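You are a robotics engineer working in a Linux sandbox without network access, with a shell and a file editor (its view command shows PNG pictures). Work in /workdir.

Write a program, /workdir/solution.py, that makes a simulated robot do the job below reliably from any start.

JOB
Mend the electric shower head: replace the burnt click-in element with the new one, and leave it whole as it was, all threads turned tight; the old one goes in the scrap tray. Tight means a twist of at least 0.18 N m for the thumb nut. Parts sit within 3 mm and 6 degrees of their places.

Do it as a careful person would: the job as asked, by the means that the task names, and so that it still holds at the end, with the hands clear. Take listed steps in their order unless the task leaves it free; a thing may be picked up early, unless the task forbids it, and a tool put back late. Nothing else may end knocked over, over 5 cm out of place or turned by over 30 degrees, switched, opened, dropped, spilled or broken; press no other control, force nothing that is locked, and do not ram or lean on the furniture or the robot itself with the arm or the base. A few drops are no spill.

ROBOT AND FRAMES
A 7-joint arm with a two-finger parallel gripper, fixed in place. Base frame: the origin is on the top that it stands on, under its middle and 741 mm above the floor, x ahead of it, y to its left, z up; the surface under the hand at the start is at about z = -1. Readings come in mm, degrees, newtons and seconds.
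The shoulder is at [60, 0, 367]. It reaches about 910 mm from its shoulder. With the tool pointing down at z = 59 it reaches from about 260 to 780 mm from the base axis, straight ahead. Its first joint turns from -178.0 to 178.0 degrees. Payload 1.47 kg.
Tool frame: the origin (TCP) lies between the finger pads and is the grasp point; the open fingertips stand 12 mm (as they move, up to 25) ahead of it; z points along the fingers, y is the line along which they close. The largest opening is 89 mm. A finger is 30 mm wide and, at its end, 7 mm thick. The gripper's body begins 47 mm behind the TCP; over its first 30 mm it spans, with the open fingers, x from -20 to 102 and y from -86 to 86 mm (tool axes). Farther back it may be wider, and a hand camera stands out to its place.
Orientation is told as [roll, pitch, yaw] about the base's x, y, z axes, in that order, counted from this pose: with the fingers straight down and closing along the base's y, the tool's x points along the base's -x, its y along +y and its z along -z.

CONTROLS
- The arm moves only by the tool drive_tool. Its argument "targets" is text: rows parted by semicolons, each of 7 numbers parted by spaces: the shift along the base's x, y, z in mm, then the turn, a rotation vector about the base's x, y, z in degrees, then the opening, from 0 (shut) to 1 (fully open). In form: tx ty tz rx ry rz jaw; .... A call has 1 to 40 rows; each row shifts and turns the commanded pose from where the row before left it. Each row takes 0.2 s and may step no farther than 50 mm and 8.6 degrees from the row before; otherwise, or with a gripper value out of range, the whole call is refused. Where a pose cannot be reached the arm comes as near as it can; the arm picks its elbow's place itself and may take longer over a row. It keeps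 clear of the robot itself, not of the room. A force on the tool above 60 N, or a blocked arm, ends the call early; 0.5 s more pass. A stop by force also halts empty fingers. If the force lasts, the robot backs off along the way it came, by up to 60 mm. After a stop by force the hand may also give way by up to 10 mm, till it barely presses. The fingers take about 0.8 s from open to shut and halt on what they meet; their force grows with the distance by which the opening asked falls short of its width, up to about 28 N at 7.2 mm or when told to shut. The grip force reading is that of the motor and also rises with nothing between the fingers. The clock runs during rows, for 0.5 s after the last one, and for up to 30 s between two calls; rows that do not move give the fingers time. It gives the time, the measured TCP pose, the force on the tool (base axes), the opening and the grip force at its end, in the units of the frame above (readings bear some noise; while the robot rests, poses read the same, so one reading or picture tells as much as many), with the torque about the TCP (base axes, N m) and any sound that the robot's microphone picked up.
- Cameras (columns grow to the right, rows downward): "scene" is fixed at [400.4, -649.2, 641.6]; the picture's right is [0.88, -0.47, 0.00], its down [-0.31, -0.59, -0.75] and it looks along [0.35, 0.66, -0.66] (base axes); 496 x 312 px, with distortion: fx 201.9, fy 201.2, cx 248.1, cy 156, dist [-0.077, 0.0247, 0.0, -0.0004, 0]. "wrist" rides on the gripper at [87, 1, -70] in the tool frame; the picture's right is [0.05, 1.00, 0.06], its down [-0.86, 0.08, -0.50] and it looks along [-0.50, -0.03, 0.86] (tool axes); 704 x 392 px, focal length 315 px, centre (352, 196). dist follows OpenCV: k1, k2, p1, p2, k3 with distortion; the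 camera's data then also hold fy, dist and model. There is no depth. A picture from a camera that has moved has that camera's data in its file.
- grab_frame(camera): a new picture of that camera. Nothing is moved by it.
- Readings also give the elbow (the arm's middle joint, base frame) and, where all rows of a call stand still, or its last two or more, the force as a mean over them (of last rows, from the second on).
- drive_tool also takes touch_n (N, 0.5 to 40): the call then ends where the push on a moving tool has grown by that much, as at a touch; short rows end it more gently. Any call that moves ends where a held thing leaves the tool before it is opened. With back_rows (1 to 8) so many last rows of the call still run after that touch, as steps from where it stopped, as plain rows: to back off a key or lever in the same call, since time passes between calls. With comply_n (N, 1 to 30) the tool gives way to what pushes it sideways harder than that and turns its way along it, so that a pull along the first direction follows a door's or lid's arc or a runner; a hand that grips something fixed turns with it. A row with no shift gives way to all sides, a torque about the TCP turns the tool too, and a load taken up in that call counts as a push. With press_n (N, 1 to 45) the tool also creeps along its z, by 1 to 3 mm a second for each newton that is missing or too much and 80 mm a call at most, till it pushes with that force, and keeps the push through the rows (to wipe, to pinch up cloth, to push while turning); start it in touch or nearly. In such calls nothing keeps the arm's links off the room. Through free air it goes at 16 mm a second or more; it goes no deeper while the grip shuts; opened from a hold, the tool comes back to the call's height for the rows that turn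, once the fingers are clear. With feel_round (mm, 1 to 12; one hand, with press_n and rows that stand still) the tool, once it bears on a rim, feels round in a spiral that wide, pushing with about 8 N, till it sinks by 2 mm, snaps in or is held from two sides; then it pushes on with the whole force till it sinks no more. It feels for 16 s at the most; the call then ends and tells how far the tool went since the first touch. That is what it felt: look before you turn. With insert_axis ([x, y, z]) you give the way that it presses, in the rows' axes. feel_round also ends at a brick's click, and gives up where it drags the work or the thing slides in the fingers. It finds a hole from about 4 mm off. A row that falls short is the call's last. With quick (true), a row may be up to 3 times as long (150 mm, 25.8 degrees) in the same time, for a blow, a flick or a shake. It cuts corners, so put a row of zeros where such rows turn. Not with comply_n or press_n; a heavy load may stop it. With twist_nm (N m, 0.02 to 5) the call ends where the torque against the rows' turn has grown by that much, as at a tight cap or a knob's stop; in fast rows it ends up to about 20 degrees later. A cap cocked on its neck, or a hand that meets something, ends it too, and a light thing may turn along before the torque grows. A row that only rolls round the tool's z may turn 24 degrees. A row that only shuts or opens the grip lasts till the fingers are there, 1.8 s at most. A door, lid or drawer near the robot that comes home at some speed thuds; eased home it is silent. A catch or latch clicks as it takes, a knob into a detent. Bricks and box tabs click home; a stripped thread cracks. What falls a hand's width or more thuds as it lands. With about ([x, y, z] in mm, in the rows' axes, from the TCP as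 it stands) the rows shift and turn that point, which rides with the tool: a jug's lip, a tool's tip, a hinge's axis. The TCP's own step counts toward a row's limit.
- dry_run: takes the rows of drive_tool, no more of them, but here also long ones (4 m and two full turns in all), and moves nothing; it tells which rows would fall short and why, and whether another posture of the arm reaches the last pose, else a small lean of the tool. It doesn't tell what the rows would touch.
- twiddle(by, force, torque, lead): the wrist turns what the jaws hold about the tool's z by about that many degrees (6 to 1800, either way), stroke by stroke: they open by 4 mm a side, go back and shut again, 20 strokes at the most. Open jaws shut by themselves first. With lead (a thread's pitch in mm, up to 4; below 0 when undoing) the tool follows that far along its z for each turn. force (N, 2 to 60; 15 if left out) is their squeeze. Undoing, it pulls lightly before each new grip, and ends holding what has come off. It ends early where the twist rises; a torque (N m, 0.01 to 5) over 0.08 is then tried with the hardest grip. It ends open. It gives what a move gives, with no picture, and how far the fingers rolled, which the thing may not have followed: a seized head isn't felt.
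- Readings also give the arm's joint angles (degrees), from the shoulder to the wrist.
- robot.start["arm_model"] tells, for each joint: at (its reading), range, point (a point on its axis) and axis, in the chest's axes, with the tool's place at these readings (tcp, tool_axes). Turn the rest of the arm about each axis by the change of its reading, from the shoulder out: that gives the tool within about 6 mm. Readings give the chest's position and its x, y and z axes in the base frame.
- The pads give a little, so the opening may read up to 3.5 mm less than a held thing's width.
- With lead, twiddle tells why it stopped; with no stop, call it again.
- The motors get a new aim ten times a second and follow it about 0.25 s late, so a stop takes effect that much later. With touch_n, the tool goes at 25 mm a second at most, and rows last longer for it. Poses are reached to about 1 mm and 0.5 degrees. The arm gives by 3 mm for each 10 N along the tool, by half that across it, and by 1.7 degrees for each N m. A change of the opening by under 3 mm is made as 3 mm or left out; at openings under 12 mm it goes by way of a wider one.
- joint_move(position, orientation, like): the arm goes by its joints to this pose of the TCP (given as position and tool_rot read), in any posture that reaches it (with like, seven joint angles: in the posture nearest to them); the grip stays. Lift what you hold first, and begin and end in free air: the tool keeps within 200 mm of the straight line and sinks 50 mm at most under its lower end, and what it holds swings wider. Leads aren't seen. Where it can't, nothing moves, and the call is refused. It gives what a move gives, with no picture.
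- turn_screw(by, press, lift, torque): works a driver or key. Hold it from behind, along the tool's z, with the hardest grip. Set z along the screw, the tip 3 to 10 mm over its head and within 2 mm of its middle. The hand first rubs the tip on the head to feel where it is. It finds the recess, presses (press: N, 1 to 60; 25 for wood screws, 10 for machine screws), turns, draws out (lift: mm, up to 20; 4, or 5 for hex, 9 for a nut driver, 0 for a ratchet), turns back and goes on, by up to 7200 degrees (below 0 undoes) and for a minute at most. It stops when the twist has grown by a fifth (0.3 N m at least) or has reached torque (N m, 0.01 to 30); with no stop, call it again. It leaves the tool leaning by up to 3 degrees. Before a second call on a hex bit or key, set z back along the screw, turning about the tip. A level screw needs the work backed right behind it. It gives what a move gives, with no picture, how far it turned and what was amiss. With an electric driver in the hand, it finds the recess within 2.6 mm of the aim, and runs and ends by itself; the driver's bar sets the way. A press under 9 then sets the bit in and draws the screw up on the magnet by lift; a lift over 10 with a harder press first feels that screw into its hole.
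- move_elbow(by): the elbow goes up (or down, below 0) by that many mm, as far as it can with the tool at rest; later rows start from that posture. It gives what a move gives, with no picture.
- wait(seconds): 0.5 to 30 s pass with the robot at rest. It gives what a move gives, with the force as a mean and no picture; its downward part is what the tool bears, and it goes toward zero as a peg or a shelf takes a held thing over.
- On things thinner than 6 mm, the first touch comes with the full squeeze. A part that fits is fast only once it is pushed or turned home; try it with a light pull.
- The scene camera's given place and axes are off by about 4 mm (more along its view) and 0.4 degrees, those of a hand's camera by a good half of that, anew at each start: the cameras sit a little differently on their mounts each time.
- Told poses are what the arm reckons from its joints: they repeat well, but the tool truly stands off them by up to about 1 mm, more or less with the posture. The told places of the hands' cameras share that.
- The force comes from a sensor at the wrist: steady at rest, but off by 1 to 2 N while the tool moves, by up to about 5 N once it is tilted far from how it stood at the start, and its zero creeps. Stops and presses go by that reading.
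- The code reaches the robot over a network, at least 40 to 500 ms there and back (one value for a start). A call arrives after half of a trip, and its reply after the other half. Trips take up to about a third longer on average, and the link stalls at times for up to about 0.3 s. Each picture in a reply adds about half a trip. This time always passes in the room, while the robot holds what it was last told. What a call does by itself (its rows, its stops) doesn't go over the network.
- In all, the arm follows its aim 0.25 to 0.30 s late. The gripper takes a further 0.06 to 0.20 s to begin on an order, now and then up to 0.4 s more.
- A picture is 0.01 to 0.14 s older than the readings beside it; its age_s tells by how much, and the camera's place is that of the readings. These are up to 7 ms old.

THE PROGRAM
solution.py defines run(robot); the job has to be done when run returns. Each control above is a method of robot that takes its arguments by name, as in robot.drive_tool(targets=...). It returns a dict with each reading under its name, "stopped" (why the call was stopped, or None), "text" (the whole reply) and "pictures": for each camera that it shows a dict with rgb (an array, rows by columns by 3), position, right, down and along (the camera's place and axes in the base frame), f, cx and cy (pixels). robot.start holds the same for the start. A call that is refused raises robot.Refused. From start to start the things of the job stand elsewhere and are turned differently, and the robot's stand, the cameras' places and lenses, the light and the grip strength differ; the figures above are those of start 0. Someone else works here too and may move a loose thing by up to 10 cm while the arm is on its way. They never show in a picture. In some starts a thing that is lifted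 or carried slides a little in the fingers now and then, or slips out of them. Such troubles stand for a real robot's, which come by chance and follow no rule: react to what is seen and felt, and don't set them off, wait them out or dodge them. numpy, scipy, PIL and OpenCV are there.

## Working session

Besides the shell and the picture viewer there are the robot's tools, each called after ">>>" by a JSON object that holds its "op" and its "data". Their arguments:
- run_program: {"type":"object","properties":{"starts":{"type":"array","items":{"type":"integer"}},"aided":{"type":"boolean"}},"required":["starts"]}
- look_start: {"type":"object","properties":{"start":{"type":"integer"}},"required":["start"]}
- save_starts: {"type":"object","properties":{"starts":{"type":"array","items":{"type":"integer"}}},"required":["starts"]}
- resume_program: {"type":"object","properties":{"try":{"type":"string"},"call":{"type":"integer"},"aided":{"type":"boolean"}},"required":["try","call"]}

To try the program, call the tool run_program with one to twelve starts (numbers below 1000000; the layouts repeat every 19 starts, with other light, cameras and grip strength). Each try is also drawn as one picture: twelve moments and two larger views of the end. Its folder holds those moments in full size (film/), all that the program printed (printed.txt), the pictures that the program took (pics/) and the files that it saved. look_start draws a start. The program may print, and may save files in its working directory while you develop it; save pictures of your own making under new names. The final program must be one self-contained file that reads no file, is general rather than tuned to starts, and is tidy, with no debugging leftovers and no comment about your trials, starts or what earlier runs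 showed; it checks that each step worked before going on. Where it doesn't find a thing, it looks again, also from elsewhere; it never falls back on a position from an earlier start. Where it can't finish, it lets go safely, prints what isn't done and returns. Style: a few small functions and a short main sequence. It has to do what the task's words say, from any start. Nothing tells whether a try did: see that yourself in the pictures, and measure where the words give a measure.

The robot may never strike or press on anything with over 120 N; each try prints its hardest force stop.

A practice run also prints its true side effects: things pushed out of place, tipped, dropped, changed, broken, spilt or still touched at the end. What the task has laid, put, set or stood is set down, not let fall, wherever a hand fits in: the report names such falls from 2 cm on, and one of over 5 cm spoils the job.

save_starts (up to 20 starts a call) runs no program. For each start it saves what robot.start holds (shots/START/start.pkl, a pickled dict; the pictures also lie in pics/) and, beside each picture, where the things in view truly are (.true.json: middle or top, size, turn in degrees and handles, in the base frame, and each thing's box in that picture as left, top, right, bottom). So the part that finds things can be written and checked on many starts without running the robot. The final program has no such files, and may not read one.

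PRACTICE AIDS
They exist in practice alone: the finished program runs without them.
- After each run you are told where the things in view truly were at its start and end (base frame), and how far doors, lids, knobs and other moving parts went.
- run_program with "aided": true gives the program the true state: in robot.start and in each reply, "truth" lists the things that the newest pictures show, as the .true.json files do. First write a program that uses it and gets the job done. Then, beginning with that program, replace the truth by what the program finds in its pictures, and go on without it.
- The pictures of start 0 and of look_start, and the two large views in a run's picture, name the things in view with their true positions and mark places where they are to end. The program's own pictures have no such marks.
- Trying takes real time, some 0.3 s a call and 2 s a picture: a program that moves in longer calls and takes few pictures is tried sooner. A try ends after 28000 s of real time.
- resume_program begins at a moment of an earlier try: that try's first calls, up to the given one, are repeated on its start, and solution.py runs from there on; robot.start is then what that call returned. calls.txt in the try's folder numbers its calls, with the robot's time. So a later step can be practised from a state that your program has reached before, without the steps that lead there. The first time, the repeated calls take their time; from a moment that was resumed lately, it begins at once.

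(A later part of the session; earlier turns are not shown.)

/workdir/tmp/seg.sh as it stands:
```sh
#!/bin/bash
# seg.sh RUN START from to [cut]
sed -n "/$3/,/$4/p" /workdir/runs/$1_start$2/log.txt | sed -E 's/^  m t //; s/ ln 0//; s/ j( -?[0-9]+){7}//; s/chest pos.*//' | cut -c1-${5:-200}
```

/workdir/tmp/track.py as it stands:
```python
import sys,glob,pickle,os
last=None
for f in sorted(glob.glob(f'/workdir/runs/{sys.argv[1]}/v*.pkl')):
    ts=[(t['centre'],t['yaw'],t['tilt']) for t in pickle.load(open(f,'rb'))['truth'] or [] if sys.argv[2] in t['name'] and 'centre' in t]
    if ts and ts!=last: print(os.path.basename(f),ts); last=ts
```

```bash
cd /workdir && tmp/seg.sh 039 25 "STEP out strainer" "STEP out spacer" 150 | sed -E 's/ d .* tw/ tw/' | tail -12; python tmp/track.py 039_start25 chamber | head -4; tmp/seg.sh 040 100 "STEP out strainer" "STEP out spacer" 150 | sed -E 's/ d .* tw/ tw/' | tail -9; grep -h "^set down" runs/0{38,39,40,41}_start*/log.txt | awk '{v=$NF; if(v>40)v="S"; else v=sprintf("%.0f",v); c[$3" "v]++} END{for(k in c)print k": "c[k]}' | sort -k1,1 -k2,2n | tr '\n' ';'; grep -n "53[0-9]\.[0-9]" runs/041_start120/calls.txt | cut -c1-200 | head
```

```text
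435.7 n 1  p 479.5 -89.7 130.2 tw 0 F -0.4 0.1 -0.5 Tz -0.01 w 36.7  
440.3 n 20 touch=30 p 480.2 -89.1 210.0 tw -0 F -0.1 -0.2 -0.6 Tz -0.01 w 36.7  
drop cost strainer 4.12
448.8 n 36  p 168.7 -268.4 105.9 tw 11 F 0.1 0.4 -0.2 Tz -0.01 w 36.7  
452.0 n 40 touch=1.5 p 169.2 -268.2 81.9 tw 11 F -0.1 0.0 -0.1 Tz 0.0 w 36.7 TOUCH 13 
453.2 n 40 touch=1.5 p 169.0 -266.8 80.6 tw 11 F -0.1 0.3 0.4 Tz -0.01 w 36.7 TOUCH 3: 
454.3 n 40 touch=1.5 p 169.0 -267.2 80.6 tw 11 F 0.2 0.0 0.3 Tz -0.01 w 36.7 TOUCH 2: 
set down strainer 53.74
455.5 n 1  p 168.9 -267.2 80.5 tw 11 F 0.1 0.1 -0.1 Tz 0.0 w 52.9  
456.7 n 3  p 168.7 -268.0 125.9 tw 11 F 0.1 -0.2 -0.1 Tz -0.01 w 52.9  
SHOT 30 parked strainer true-thought [-12.95  -4.95 -53.96] yaw -80.0 tilt 0
STEP out spacer 456.7
v030_parked_strainer.pkl [([238.0, -243.0, 25.0], -114.0, 90)]
v050_parked_chamber.pkl [([530.0, -484.0, 25.0], -136.0, 90)]
v053_parked_chamber.pkl [([545.0, -254.0, 33.0], -8.0, 0)]
v056_over_chamber.pkl [([479.0, -88.0, 143.0], 127.0, 0)]
drop cost strainer 3.99
513.9 n 39  p 209.6 -264.9 97.2 tw -6 F 0.6 0.3 -0.8 Tz 0.01 w 36.3  
515.6 n 40 touch=1.5 p 209.9 -265.4 91.0 tw -6 F 0.2 0.1 0.6 Tz 0.0 w 36.3 TOUCH 5: 
516.8 n 40 touch=1.5 p 210.0 -265.4 91.0 tw -6 F 0.4 0.4 0.0 Tz 0.01 w 36.3 TOUCH 3: 
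set down strainer 69.76
518.2 n 1  p 209.5 -264.5 90.9 tw -6 F 0.5 0.1 -0.1 Tz 0.01 w 52.5  
519.5 n 3  p 208.8 -265.2 136.4 tw -6 F 0.3 0.2 -0.6 Tz 0.0 w 52.5  
SHOT 29 parked strainer true-thought [ -6.11  -3.35 -10.71] yaw -76.0 tilt 0
STEP out spacer 519.5
burnt -1: 2;burnt -0: 11;burnt 0: 18;burnt 1: 7;chamber -3: 1;chamber -2: 5;chamber -1: 12;chamber -0: 2;chamber 0: 3;chamber 1: 2;chamber 2: 1;chamber 3: 2;chamber 4: 3;chamber 5: 2;chamber 6: 5;new -8: 1;new -1: 5;new -0: 31;new 0: 28;new 1: 22;new 2: 5;new 3: 1;restrictor -2: 14;restrictor -1: 23;restrictor -0: 3;spacer -2: 1;spacer -1: 29;spacer -0: 8;spray -1: 13;spray -0: 19;spray 0: 6;spray 1: 1;spray 8: 1;strainer -1: 17;strainer -0: 3;strainer S: 19;strainer 1: 2;thumb -4: 2;thumb -3: 6;thumb -2: 20;thumb -1: 41;thumb -0: 28;thumb 0: 19;thumb 1: 13;thumb 2: 2;235:235 530.6 s drive_tool
236:236 534.0 s drive_tool
237:237 535.4 s drive_tool
238:238 536.7 s drive_tool
239:239 538.2 s drive_tool
240:240 539.6 s drive_tool
241:241 539.9 s grab_frame
797:797 1530.6 s joint_move
798:798 1532.5 s drive_tool
799:799 1532.7 s grab_frame
```

```bash
cd /workdir && cp -r dev bak/dev_041 && tmp/seg.sh 041 114 "STEP out strainer" "drop cost" 150 | sed -E 's/ d .* tw/ tw/'; cat dev/lib0.py | head -40; t=$(tmp/seg.sh 041 114 "STEP out strainer" "drop cost" 150 | grep -m1 " w 3" | cut -d' ' -f1); grep " $t s" runs/041_start114/calls.txt;  t=$(tmp/seg.sh 040 104 "STEP out strainer" "drop cost" 150 | grep -m1 " w 3" | cut -d' ' -f1); grep " $t s" runs/040_start104/calls.txt
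```

```text
STEP out strainer 459.4
461.0 n 3  p 423.4 -44.2 170.3 tw -8 F 0.3 0.0 0.1 Tz 0.03 w 47.5  
463.1 n 0 JUMP=1.2/1 p 453.6 210.3 170.1 tw 0 F 0.5 0.1 -0.3 Tz 0.03 w 47.5  
465.2 n 1  p 453.6 211.8 149.4 tw -0 F 0.5 0.1 0.2 Tz 0.02 w 52.8  
467.1 n 6 touch=4 p 453.2 211.7 120.6 tw -0 F 0.4 0.0 0.1 Tz 0.03 w 52.8  
467.9 n 1 touch=4 p 453.2 211.7 120.9 tw -0 F 0.5 0.0 0.2 Tz 0.03 w 52.8  
469.4 n 1  p 453.2 211.7 120.8 tw -0 F 0.2 0.0 0.2 Tz 0.03 w 36.0  
470.2 n 1  p 453.2 211.5 123.8 tw -0 F 0.2 0.2 -1.0 Tz 0.03 w 36.0  
471.1 n 1  p 453.4 211.6 128.0 tw -0 F 0.3 0.1 -0.9 Tz 0.03 w 36.0  
475.5 n 19 touch=30 p 453.4 212.1 204.4 tw -0 F 0.4 0.3 -0.8 Tz 0.02 w 36.0  
drop cost strainer 3.39
import numpy as np, cv2, pickle
from scipy.spatial.transform import Rotation as Rot
R0=np.diag([-1.,1,-1])
def Rz(a): return Rot.from_euler('z',a,degrees=True).as_matrix()
def Ry(a): return Rot.from_euler('y',a,degrees=True).as_matrix()
def Rx(a): return Rot.from_euler('x',a,degrees=True).as_matrix()
def down(yaw,pitch=0): return Rz(yaw)@Ry(pitch)@R0
class Arm:
    def __init__(s,robot):
        s.r=robot; s.last=robot.start; s.jaw=min(1,s.last['width']/88.8); s.truth={}
        s.note(robot.start)
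    def note(s,r):
        if 'position' in r: s.last=r
        if r.get('truth'):
            t=r['truth']
            s.rawtruth=t
        return r
    @property
    def p(s): return np.array(s.last['position'],float)
    @property
    def R(s): return Rot.from_euler('xyz',s.last['tool_rot'],degrees=True).as_matrix()@R0
    def show(s,tag=''):
        r=s.last
        print(tag,'t',r['time'],'p',r['position'],'rot',r['tool_rot'],'F',r['wrist_force'],'T',r['wrist_torque'],'w',r['width'],'g',r['gripper_force'],'j3',r['joint angles'][2],'j7',r['joint angles'][6],'stop',(r['stopped'] or '')[:60],r.get('heard',''))
    def rows(s,rows,**k):
        t=';'.join(' '.join('%.3f'%v for v in r) for r in rows)
        return s.note(s.r.drive_tool(targets=t,**k))
    def go(s,p=None,R=None,jaw=None,step=40,astep=8,hold=0,**k):
        if jaw is not None: s.jaw=jaw
        d=np.zeros(3) if p is None else np.array(p,float)-s.p
        rv=np.zeros(3) if R is None else Rot.from_matrix(R@s.R.T).as_rotvec(degrees=True)
        n=int(max(1,np.ceil(np.linalg.norm(d)/step),np.ceil(np.linalg.norm(rv)/astep)))
        n=min(n,40-hold)
        return s.rows([[*(d/n),*(rv/n),s.jaw]]*n+[[0]*6+[s.jaw]]*hold,**k)
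    def by(s,d,**k): return s.go(s.p+np.array(d,float),**k)
    def grip(s,mm,n=1):
        s.jaw=float(np.clip(mm/88.8,0,1)); return s.rows([[0]*6+[s.jaw]]*n)
    def pic(s,cam='wrist'):
        r=s.r.grab_frame(camera=cam); s.note(r); return r['pictures'][cam]
    def look(s,target,yaw,pitch,dist):
231 469.4 s drive_tool
243 539.6 s drive_tool
```

```bash
cd /workdir; ls; ls dev tmp | head -120; wc -l dev/*.py; cat dev/build.sh
```

```text
__pycache__
bak
dev
pics
runs
shots
solution.py
start0
tmp
dev:
bench.py
build.sh
dbg.py
e1.py
e2.py
e3.py
e4.py
e5.py
e6.py
e7.py
hand.py
head.py
job.py
lib0.py
parts.py
plan.py
slip.py
view.py

tmp:
023_start0.txt
023_start2.txt
024_start0.txt
024_start2.txt
a.txt
b.txt
c.py
cases.py
ed.py
kin.py
m0.png
m1.png
m10.png
m2.png
m3.png
ma.png
mont.py
o1.txt
o2.txt
p.py
poses.pkl
s14.txt
s9.txt
seg.sh
slides.py
slips.sh
story.sh
sum.sh
t1.py
t10.py
t11.py
t12.py
t13.py
t14.py
t15.py
t16.py
t17.py
t2.py
t20.py
t21.py
t22.py
t23.py
t24.py
t25.py
t26.py
t27.py
t28.py
t29.py
t3.py
t30.py
t31.py
t32.py
t33.py
t34.py
t35.py
t36.py
t37.py
t38.py
t39.py
t4.py
t40.py
t41.py
t42.py
t43.py
t44.py
t5.py
t6.py
t7.py
t8.py
t9.py
track.py
vm.py
   94 dev/bench.py
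   39 dev/dbg.py
   34 dev/e1.py
   10 dev/e2.py
   17 dev/e3.py
   85 dev/e4.py
   21 dev/e5.py
   19 dev/e6.py
   24 dev/e7.py
  281 dev/hand.py
  135 dev/head.py
  344 dev/job.py
   62 dev/lib0.py
  181 dev/parts.py
  230 dev/plan.py
   17 dev/slip.py
   89 dev/view.py
 1682 total
#!/bin/sh
# build.sh [UNTIL]
cd /workdir/dev; (cat hand.py view.py head.py bench.py parts.py plan.py dbg.py; [ -n "$1" ] && echo "UNTIL='$1'"; cat job.py) > ../solution.py; python -m py_compile ../solution.py; python -m pyflakes ../solution.py 2>/dev/null; wc -l ../solution.py
```

```bash
cd /workdir; cat dev/hand.py dev/view.py
```

```text
from collections import namedtuple
from contextlib import suppress
from functools import lru_cache
from itertools import chain, product

import cv2
import numpy as np
from scipy import ndimage, optimize
from scipy.spatial import cKDTree
from scipy.spatial.transform import Rotation

UP = np.array([0.0, 0.0, 1.0])
SHOULDER = np.array([60.0, 0.0, 367.0])
FINGERS_DOWN = np.diag([-1.0, 1.0, -1.0])
FULL_OPENING = 88.8
TIGHT = 0.18  # N m
GIVE = np.array([0.13, 0.13, 0.33])  # of the arm, in mm per newton

Grip = namedtuple("Grip", "place axes width opening way")


class Trouble(Exception):
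    """A step did not work."""


class Missed(Trouble):
    """A part or the hand is not where, or not as, it should be; the step can be tried again."""


class NotFound(Trouble):
    """A part is nowhere to be seen on the bench."""


def turn(vector):
    return Rotation.from_rotvec(vector, degrees=True).as_matrix()


def turn_vector(matrix):
    return Rotation.from_matrix(matrix).as_rotvec(degrees=True)


def wrap(angle, period=360.0):
    return (angle + period / 2) % period - period / 2


def level(angle):
    """Level unit vector(s) at that angle from the base's x."""
    a = np.radians(angle)
    return np.stack([np.cos(a), np.sin(a), 0 * a], -1)


def heading(vector):
    return np.degrees(np.arctan2(vector[1], vector[0]))


def unit(vector):
    return vector / np.linalg.norm(vector, axis=-1, keepdims=True)


def at(place, z):
    return np.array([place[0], place[1], z])


def apart(a, b):
    return np.hypot(a[0] - b[0], a[1] - b[1])


def swing(a, b):
    """The shortest rotation vector that takes direction a to b."""
    cross = np.cross(a, b)
    size = np.linalg.norm(cross)
    return cross / max(size, 1e-9) * np.degrees(np.arctan2(size, a @ b))


def downward(yaw, lean=0.0):
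    """Tool axes with the fingers down; a lean raises the camera's side."""
    return turn(yaw * UP) @ turn([0, lean, 0]) @ FINGERS_DOWN


def easy_yaw(place):
    """The yaw at which the last joint is in the middle of its range."""
    return heading(at(place, 0) - SHOULDER) + 180


def tip_length(opening):
    """How far the fingertips stand ahead of the TCP."""
    return np.interp(opening, [0, 10, 25, 40, 55, 70, 89], [24.6, 25.2, 25.5, 24.7, 22.6, 19.1, 13.0])


def to_polar(place, axes):
    """A pose as (bearing, radius, height, twist from the easy yaw, lean sideways, lean inward)."""
    bearing, lean = heading(place - SHOULDER), swing(-UP, axes[:, 2])
    twist = wrap(heading((turn(-lean) @ axes)[:, 0]) - bearing)
    return np.array([bearing, apart(place, SHOULDER), place[2], twist, lean @ level(bearing), lean @ level(bearing + 90)])


def from_polar(q):
    lean = q[4] * level(q[0]) + q[5] * level(q[0] + 90)
    return at(SHOULDER + q[1] * level(q[0]), q[2]), turn(lean) @ downward(q[0] + 180 + q[3])


def arc(start, end, count):
    """The `count` poses that lead from one pose to another, round the robot."""
    return [from_polar(q) for q in np.linspace(to_polar(*start), to_polar(*end), count + 1)[1:]]


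def steps(start, end, longest):
    """The (shift, turn) rows along that arc, as few as the limits allow."""
    for count in range(1, 200):
        poses = [start] + arc(start, end, count)
        rows = np.array([[*p1 - p0, *turn_vector(r1 @ r0.T)] for (p0, r0), (p1, r1) in zip(poses, poses[1:])])
        if np.linalg.norm(rows[:, :3], axis=1).max() < longest and np.linalg.norm(rows[:, 3:], axis=1).max() < 8.4:
            return rows


class Arm:
    """The chain of joints, by the robot's own model of it."""

    def __init__(self, start):
        self.model, self.chest = start["arm_model"], np.array(start["chest position"])

    def pose(self, joints):
        place, axes = np.array(self.model["tcp"]), np.transpose(self.model["tool_axes"])
        turns = turn((joints - self.model["at"])[:, None] * self.model["axis"])
        for point, rotation in zip(self.model["point"][::-1], turns[::-1]):
            place, axes = point + rotation @ (place - point), rotation @ axes
        return self.chest + place, axes

    def posture(self, place, axes, like=None):
        """Joint angles for a pose: near `like`, or else with the elbow up and the wrist unwound."""
        def misses(joints):
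            there, turned = self.pose(joints)
            return np.r_[there - place, 5 * turn_vector(turned @ axes.T), 0.02 * (joints - like)]

        if like is None:
            bearing, _, _, twist, _, lean = to_polar(place, axes)
            like = [bearing - twist / 7, 20, twist / 7, 120, 0, 35 + lean, -twist]
        return optimize.least_squares(misses, like, ftol=1e-4).x


class Hand:
    """Moves the tool and keeps track of the pose that it was last told."""

    def __init__(self, robot):
        self.robot, self.arm, self.now = robot, Arm(robot.start), robot.start
        self.aim, self.aim_axes = self.place, self.axes
        self.opening = self.width
        self.mount, self.idle = np.zeros(6), self.force
        self.held, self.hold, self.heard = None, None, ""
        camera = robot.grab_frame(camera="wrist")["pictures"]["wrist"]
        self.eye = self.axes.T @ (camera["position"] - self.place)
        self.gaze = self.axes.T @ unit(camera["along"] - 0.08 * camera["down"])

    place = property(lambda self: np.array(self.now["position"], float))
    force = property(lambda self: np.array(self.now.get("mean force", self.now["wrist_force"]), float))
    torque = property(lambda self: np.array(self.now["wrist_torque"], float))
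    width = property(lambda self: self.now["width"])
    joints = property(lambda self: self.now["joint angles"])
    twist = property(lambda self: to_polar(self.aim, self.aim_axes)[3])

    @property
    def axes(self):
        return Rotation.from_euler("xyz", self.now["tool_rot"], degrees=True).as_matrix() @ FINGERS_DOWN

    def drive(self, rows, **options):
        """Runs rows of (shift, turn, opening in mm); returns why they were stopped, if they were."""
        rows = np.round(np.array(rows, float), 3)
        text = "; ".join(" ".join(f"{v:.3f}" for v in (*r[:6], np.clip(r[6] / FULL_OPENING, 0, 1))) for r in rows)
        self.now = self.robot.drive_tool(targets=text, **options)
        self.opening = rows[-1, 6]
        shift = rows[:, :3].sum(0)
        stopped = self.now["stopped"] or ("out of reach" if "out of reach" in self.now["text"] else None)
        if stopped and "touch_n" in options and not rows[:, 3:6].any() and "row's line" in stopped:
            self.aim = self.aim + unit(shift) * (unit(shift) @ (self.place - self.aim))
        elif stopped or "press_n" in options or "comply_n" in options:
            self.aim, self.aim_axes = self.place - (0 if stopped else 0.3 * self.force[2] * UP), self.axes
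        else:
            self.aim = self.aim + shift
            for row in rows:
                self.aim_axes = turn(row[3:6]) @ self.aim_axes
        MOVED(self, rows, options)
        self.listen()
        return stopped

    def listen(self):
        self.heard += self.now.get("heard", "")
        if self.held and (self.width < 5 or "left the tool" in self.now["text"]):
            self.release()
            raise Missed("the part slipped out of the fingers")

    def still(self, opening=None):
        return [0, 0, 0, 0, 0, 0, self.opening if opening is None else opening]

    def grip(self, opening):
        self.drive([self.still(opening)])

    def line(self, place, step=20.0, **options):
        """A straight move that keeps the tool's axes."""
        shift = place - self.aim
        n = int(np.clip(np.ceil(np.linalg.norm(shift) / step), 1, 40))
        return self.drive([[*shift / n, 0, 0, 0, self.opening]] * n, **options)

    def rise(self, by, step=20.0, **options):
        return self.line(self.aim + by * UP, step, **options)

    def bear(self, force):
        """Shifts the tool till what it touches pushes it up with about this force, and no longer sideways."""
        self.line(self.aim + GIVE * (self.force - self.idle - force * UP))

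    def take(self, part):
        """Notes how the part sits between the fingers."""
        self.held, self.hold = part, ((part.middle - self.place) @ self.axes * [1, 0, 1], self.axes.T @ part.frame)

    def release(self, spare=16):
        """Opens the fingers, and notes where that leaves the part."""
        if self.held:
            self.held.note(self.place + self.axes @ self.hold[0], self.axes @ self.hold[1])
        self.held = None
        self.grip(self.width + spare)

    def pose_for(self, middle, frame):
        """The tool pose that brings the held part to this one."""
        axes = frame @ self.hold[1].T
        return middle - axes @ self.hold[0], axes

    def load(self):
        """The held part, with what may hang under it, as balls in the tool frame."""
        if not self.held:
            return np.zeros((0, 4))
        points = np.vstack([self.held.points] + [rod(min(self.held.radius + 25, 45), 0, -self.held.half - self.held.below)] * bool(self.held.below))
        return np.pad(self.hold[0] + points @ self.hold[1].T, ((0, 0), (0, 1)))

    def settle(self):
        """In free air the tool stands where it was told: takes up any difference."""
        miss = self.place - self.aim
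        self.aim = self.aim + miss * (1.0 if np.linalg.norm(miss) > 1.5 else 0.2)
        miss = turn_vector(self.axes @ self.aim_axes.T)
        self.aim_axes = turn(miss * (1.0 if np.linalg.norm(miss) > 0.7 else 0.2)) @ self.aim_axes
        self.idle = self.force

    def go(self, place, axes=None, opening=None, via=()):
        """A move through free air, on arcs round the robot; slower with a part in the hand."""
        poses = [(self.aim, self.aim_axes), *via, (place, self.aim_axes if axes is None else axes)]
        rows = [[*row, self.opening if opening is None else opening]
                for leg in zip(poses, poses[1:]) for row in steps(*leg, 22 if self.held else 40)]
        for first in range(0, len(rows), 40):
            stopped = self.drive(rows[first:first + 40])
            if stopped:
                raise (Missed if "reach" in stopped else Trouble)(stopped)
        self.settle()

    def jump(self, place, axes):
        """Goes to a pose by the joints, which also undoes any winding up of the arm."""
        angles = Rotation.from_matrix(axes @ FINGERS_DOWN).as_euler("xyz", degrees=True)
        try:
            self.now = self.robot.joint_move(position=place.tolist(), orientation=angles.tolist(),
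                                             like=self.arm.posture(place, axes).tolist())
        except self.robot.Refused:
            LOG("REFUSED")
            return self.go(place, axes)
        self.aim, self.aim_axes = place, axes
        self.settle()
        MOVED(self, [], {'JUMP': "%.1f/%.0f" % (np.linalg.norm(place - self.place), abs(self.arm.posture(place, axes) - self.joints).max())})
        self.listen()
        if self.now["stopped"]:
            raise Trouble(self.now["stopped"])

    def view(self, tag=""):
        reply = self.robot.grab_frame(camera="wrist")
        SAVE(self, reply, tag, self.mount)
        return View(reply["pictures"]["wrist"], (self.place, self.axes), self.width, self.mount)

    def viewpoint(self, target, distance, pitch=0.0, twist=0.0):
        """The tool pose from which the camera sees `target`; at a pitch of 30 it looks straight down."""
        axes = downward(easy_yaw(target) + twist, pitch)
        return target - axes @ (self.eye + distance * self.gaze), axes

    def overhead(self, target, height):
        radius = apart(target, SHOULDER)
        short = radius - np.clip(radius, 400, 740)
        return self.viewpoint(target, np.hypot(short, height), 26 + np.degrees(np.arctan2(short, height)))


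# ---------------------------------------------------------------- pictures

class View:
    """A picture of the hand camera, with the camera's place corrected by `mount`."""

    def __init__(self, picture, tool, opening, mount=np.zeros(6)):
        self.picture = picture
        self.log = np.log(np.asarray(picture["rgb"], np.float32) + 12)
        self.f, self.centre = picture["f"], np.array([picture["cx"], picture["cy"]])
        self.remount(mount)
        self.clear = np.ones(self.log.shape[:2], np.float32)
        for low, high in finger_boxes(opening):
            self.hide(tool[0] + box_corners(np.subtract(low, 1), np.add(high, 1)) @ tool[1].T)

    def remount(self, mount):
        told = np.column_stack([self.picture[k] for k in ("right", "down", "along")])
        self.eye = np.array(self.picture["position"]) + told @ mount[:3]
        self.axes = told @ turn(mount[3:6])

    def pixels(self, points):
        local = (points - self.eye) @ self.axes
        return self.centre + self.f * local[..., :2] / np.maximum(local[..., 2:], 1.0)

    def points(self, pixels, z):
        flat = (np.asarray(pixels, float) - self.centre) / self.f
        rays = np.concatenate([flat, np.ones_like(flat[..., :1])], -1) @ self.axes.T
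        return self.eye + rays * (z - self.eye[2]) / np.minimum(rays[..., 2:], -1e-3)

    def hide(self, corners):
        """Leaves a convex thing out of the picture."""
        if ((corners - self.eye) @ self.axes[:, 2]).max() > 5:
            cv2.fillConvexPoly(self.clear, cv2.convexHull(np.clip(self.pixels(corners), -30000, 30000).astype(np.int32)), 0)

    def sample(self, image, points):
        pixels = self.pixels(points).astype(np.float32)
        count = pixels[..., 0].size
        grid = np.resize(pixels, (count // 1024 + 1, 1024, 2))
        values = cv2.remap(image, grid, None, cv2.INTER_LINEAR).reshape(-1, *image.shape[2:])
        return values[:count].reshape(*pixels.shape[:-1], *image.shape[2:])

    def colours(self, points):
        """Log colours at these points; NaN where they are out of sight."""
        seen = self.sample(self.clear, points) > 0.99
        return np.where(seen[..., None], self.sample(self.log, points), np.nan)

    def dots(self, size):
        """Pixels of the small dark spots of about that width (pixels)."""
        grey, sigma = self.log.mean(2), max(0.35 * size, 0.9)
        dark = blur(grey, 2 * sigma) - blur(grey, sigma)
        peak = (dark == ndimage.maximum_filter(dark, 5)) & (dark > 0.03)
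        y, x = np.add(np.nonzero(peak[1:-1, 1:-1]), 1)
        xx = dark[y, x + 1] + dark[y, x - 1] - 2 * dark[y, x]
        yy = dark[y + 1, x] + dark[y - 1, x] - 2 * dark[y, x]
        xy = (dark[y + 1, x + 1] + dark[y - 1, x - 1] - dark[y + 1, x - 1] - dark[y - 1, x + 1]) / 4
        is_round = xx * yy - xy ** 2 > 0.17 * (xx + yy) ** 2
        x, y, xx, yy = x[is_round], y[is_round], xx[is_round], yy[is_round]
        return np.column_stack([x - (dark[y, x + 1] - dark[y, x - 1]) / (2 * xx),
                                y - (dark[y + 1, x] - dark[y - 1, x]) / (2 * yy)])


def finger_boxes(opening):
    """Boxes (low corner, high corner) round the two fingers and their links, in the tool frame."""
    half, tip = opening / 2, tip_length(opening)
    boxes = [((-15, half, tip - 12), (15, half + 7, tip)),
             ((-16, half, tip - 42), (16, half + 12, tip - 12)),
             ((-17, half + 1, -50), (17, half + 30, tip - 42)),
             ((-20, half + 8, -77), (20, half + 42, -47))]
    return boxes + [((a[0], -b[1], a[2]), (b[0], -a[1], b[2])) for a, b in boxes]


def box_corners(low, high):
    return np.array(list(product(*zip(low, high))), float)


def blur(image, sigma):
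    return cv2.GaussianBlur(image, (0, 0), sigma)


def tint(log):
    """Red over green and green over blue: the colour without its brightness."""
    return log[..., :2] - log[..., 1:]


def plane(centre, reach, step):
    """A level square of points round `centre`, indexed by x and then y."""
    span = np.arange(-reach, reach + step / 2, step)
    return centre + np.stack(np.meshgrid(span, span, [0.0], indexing="ij"), -1)[:, :, 0]
```

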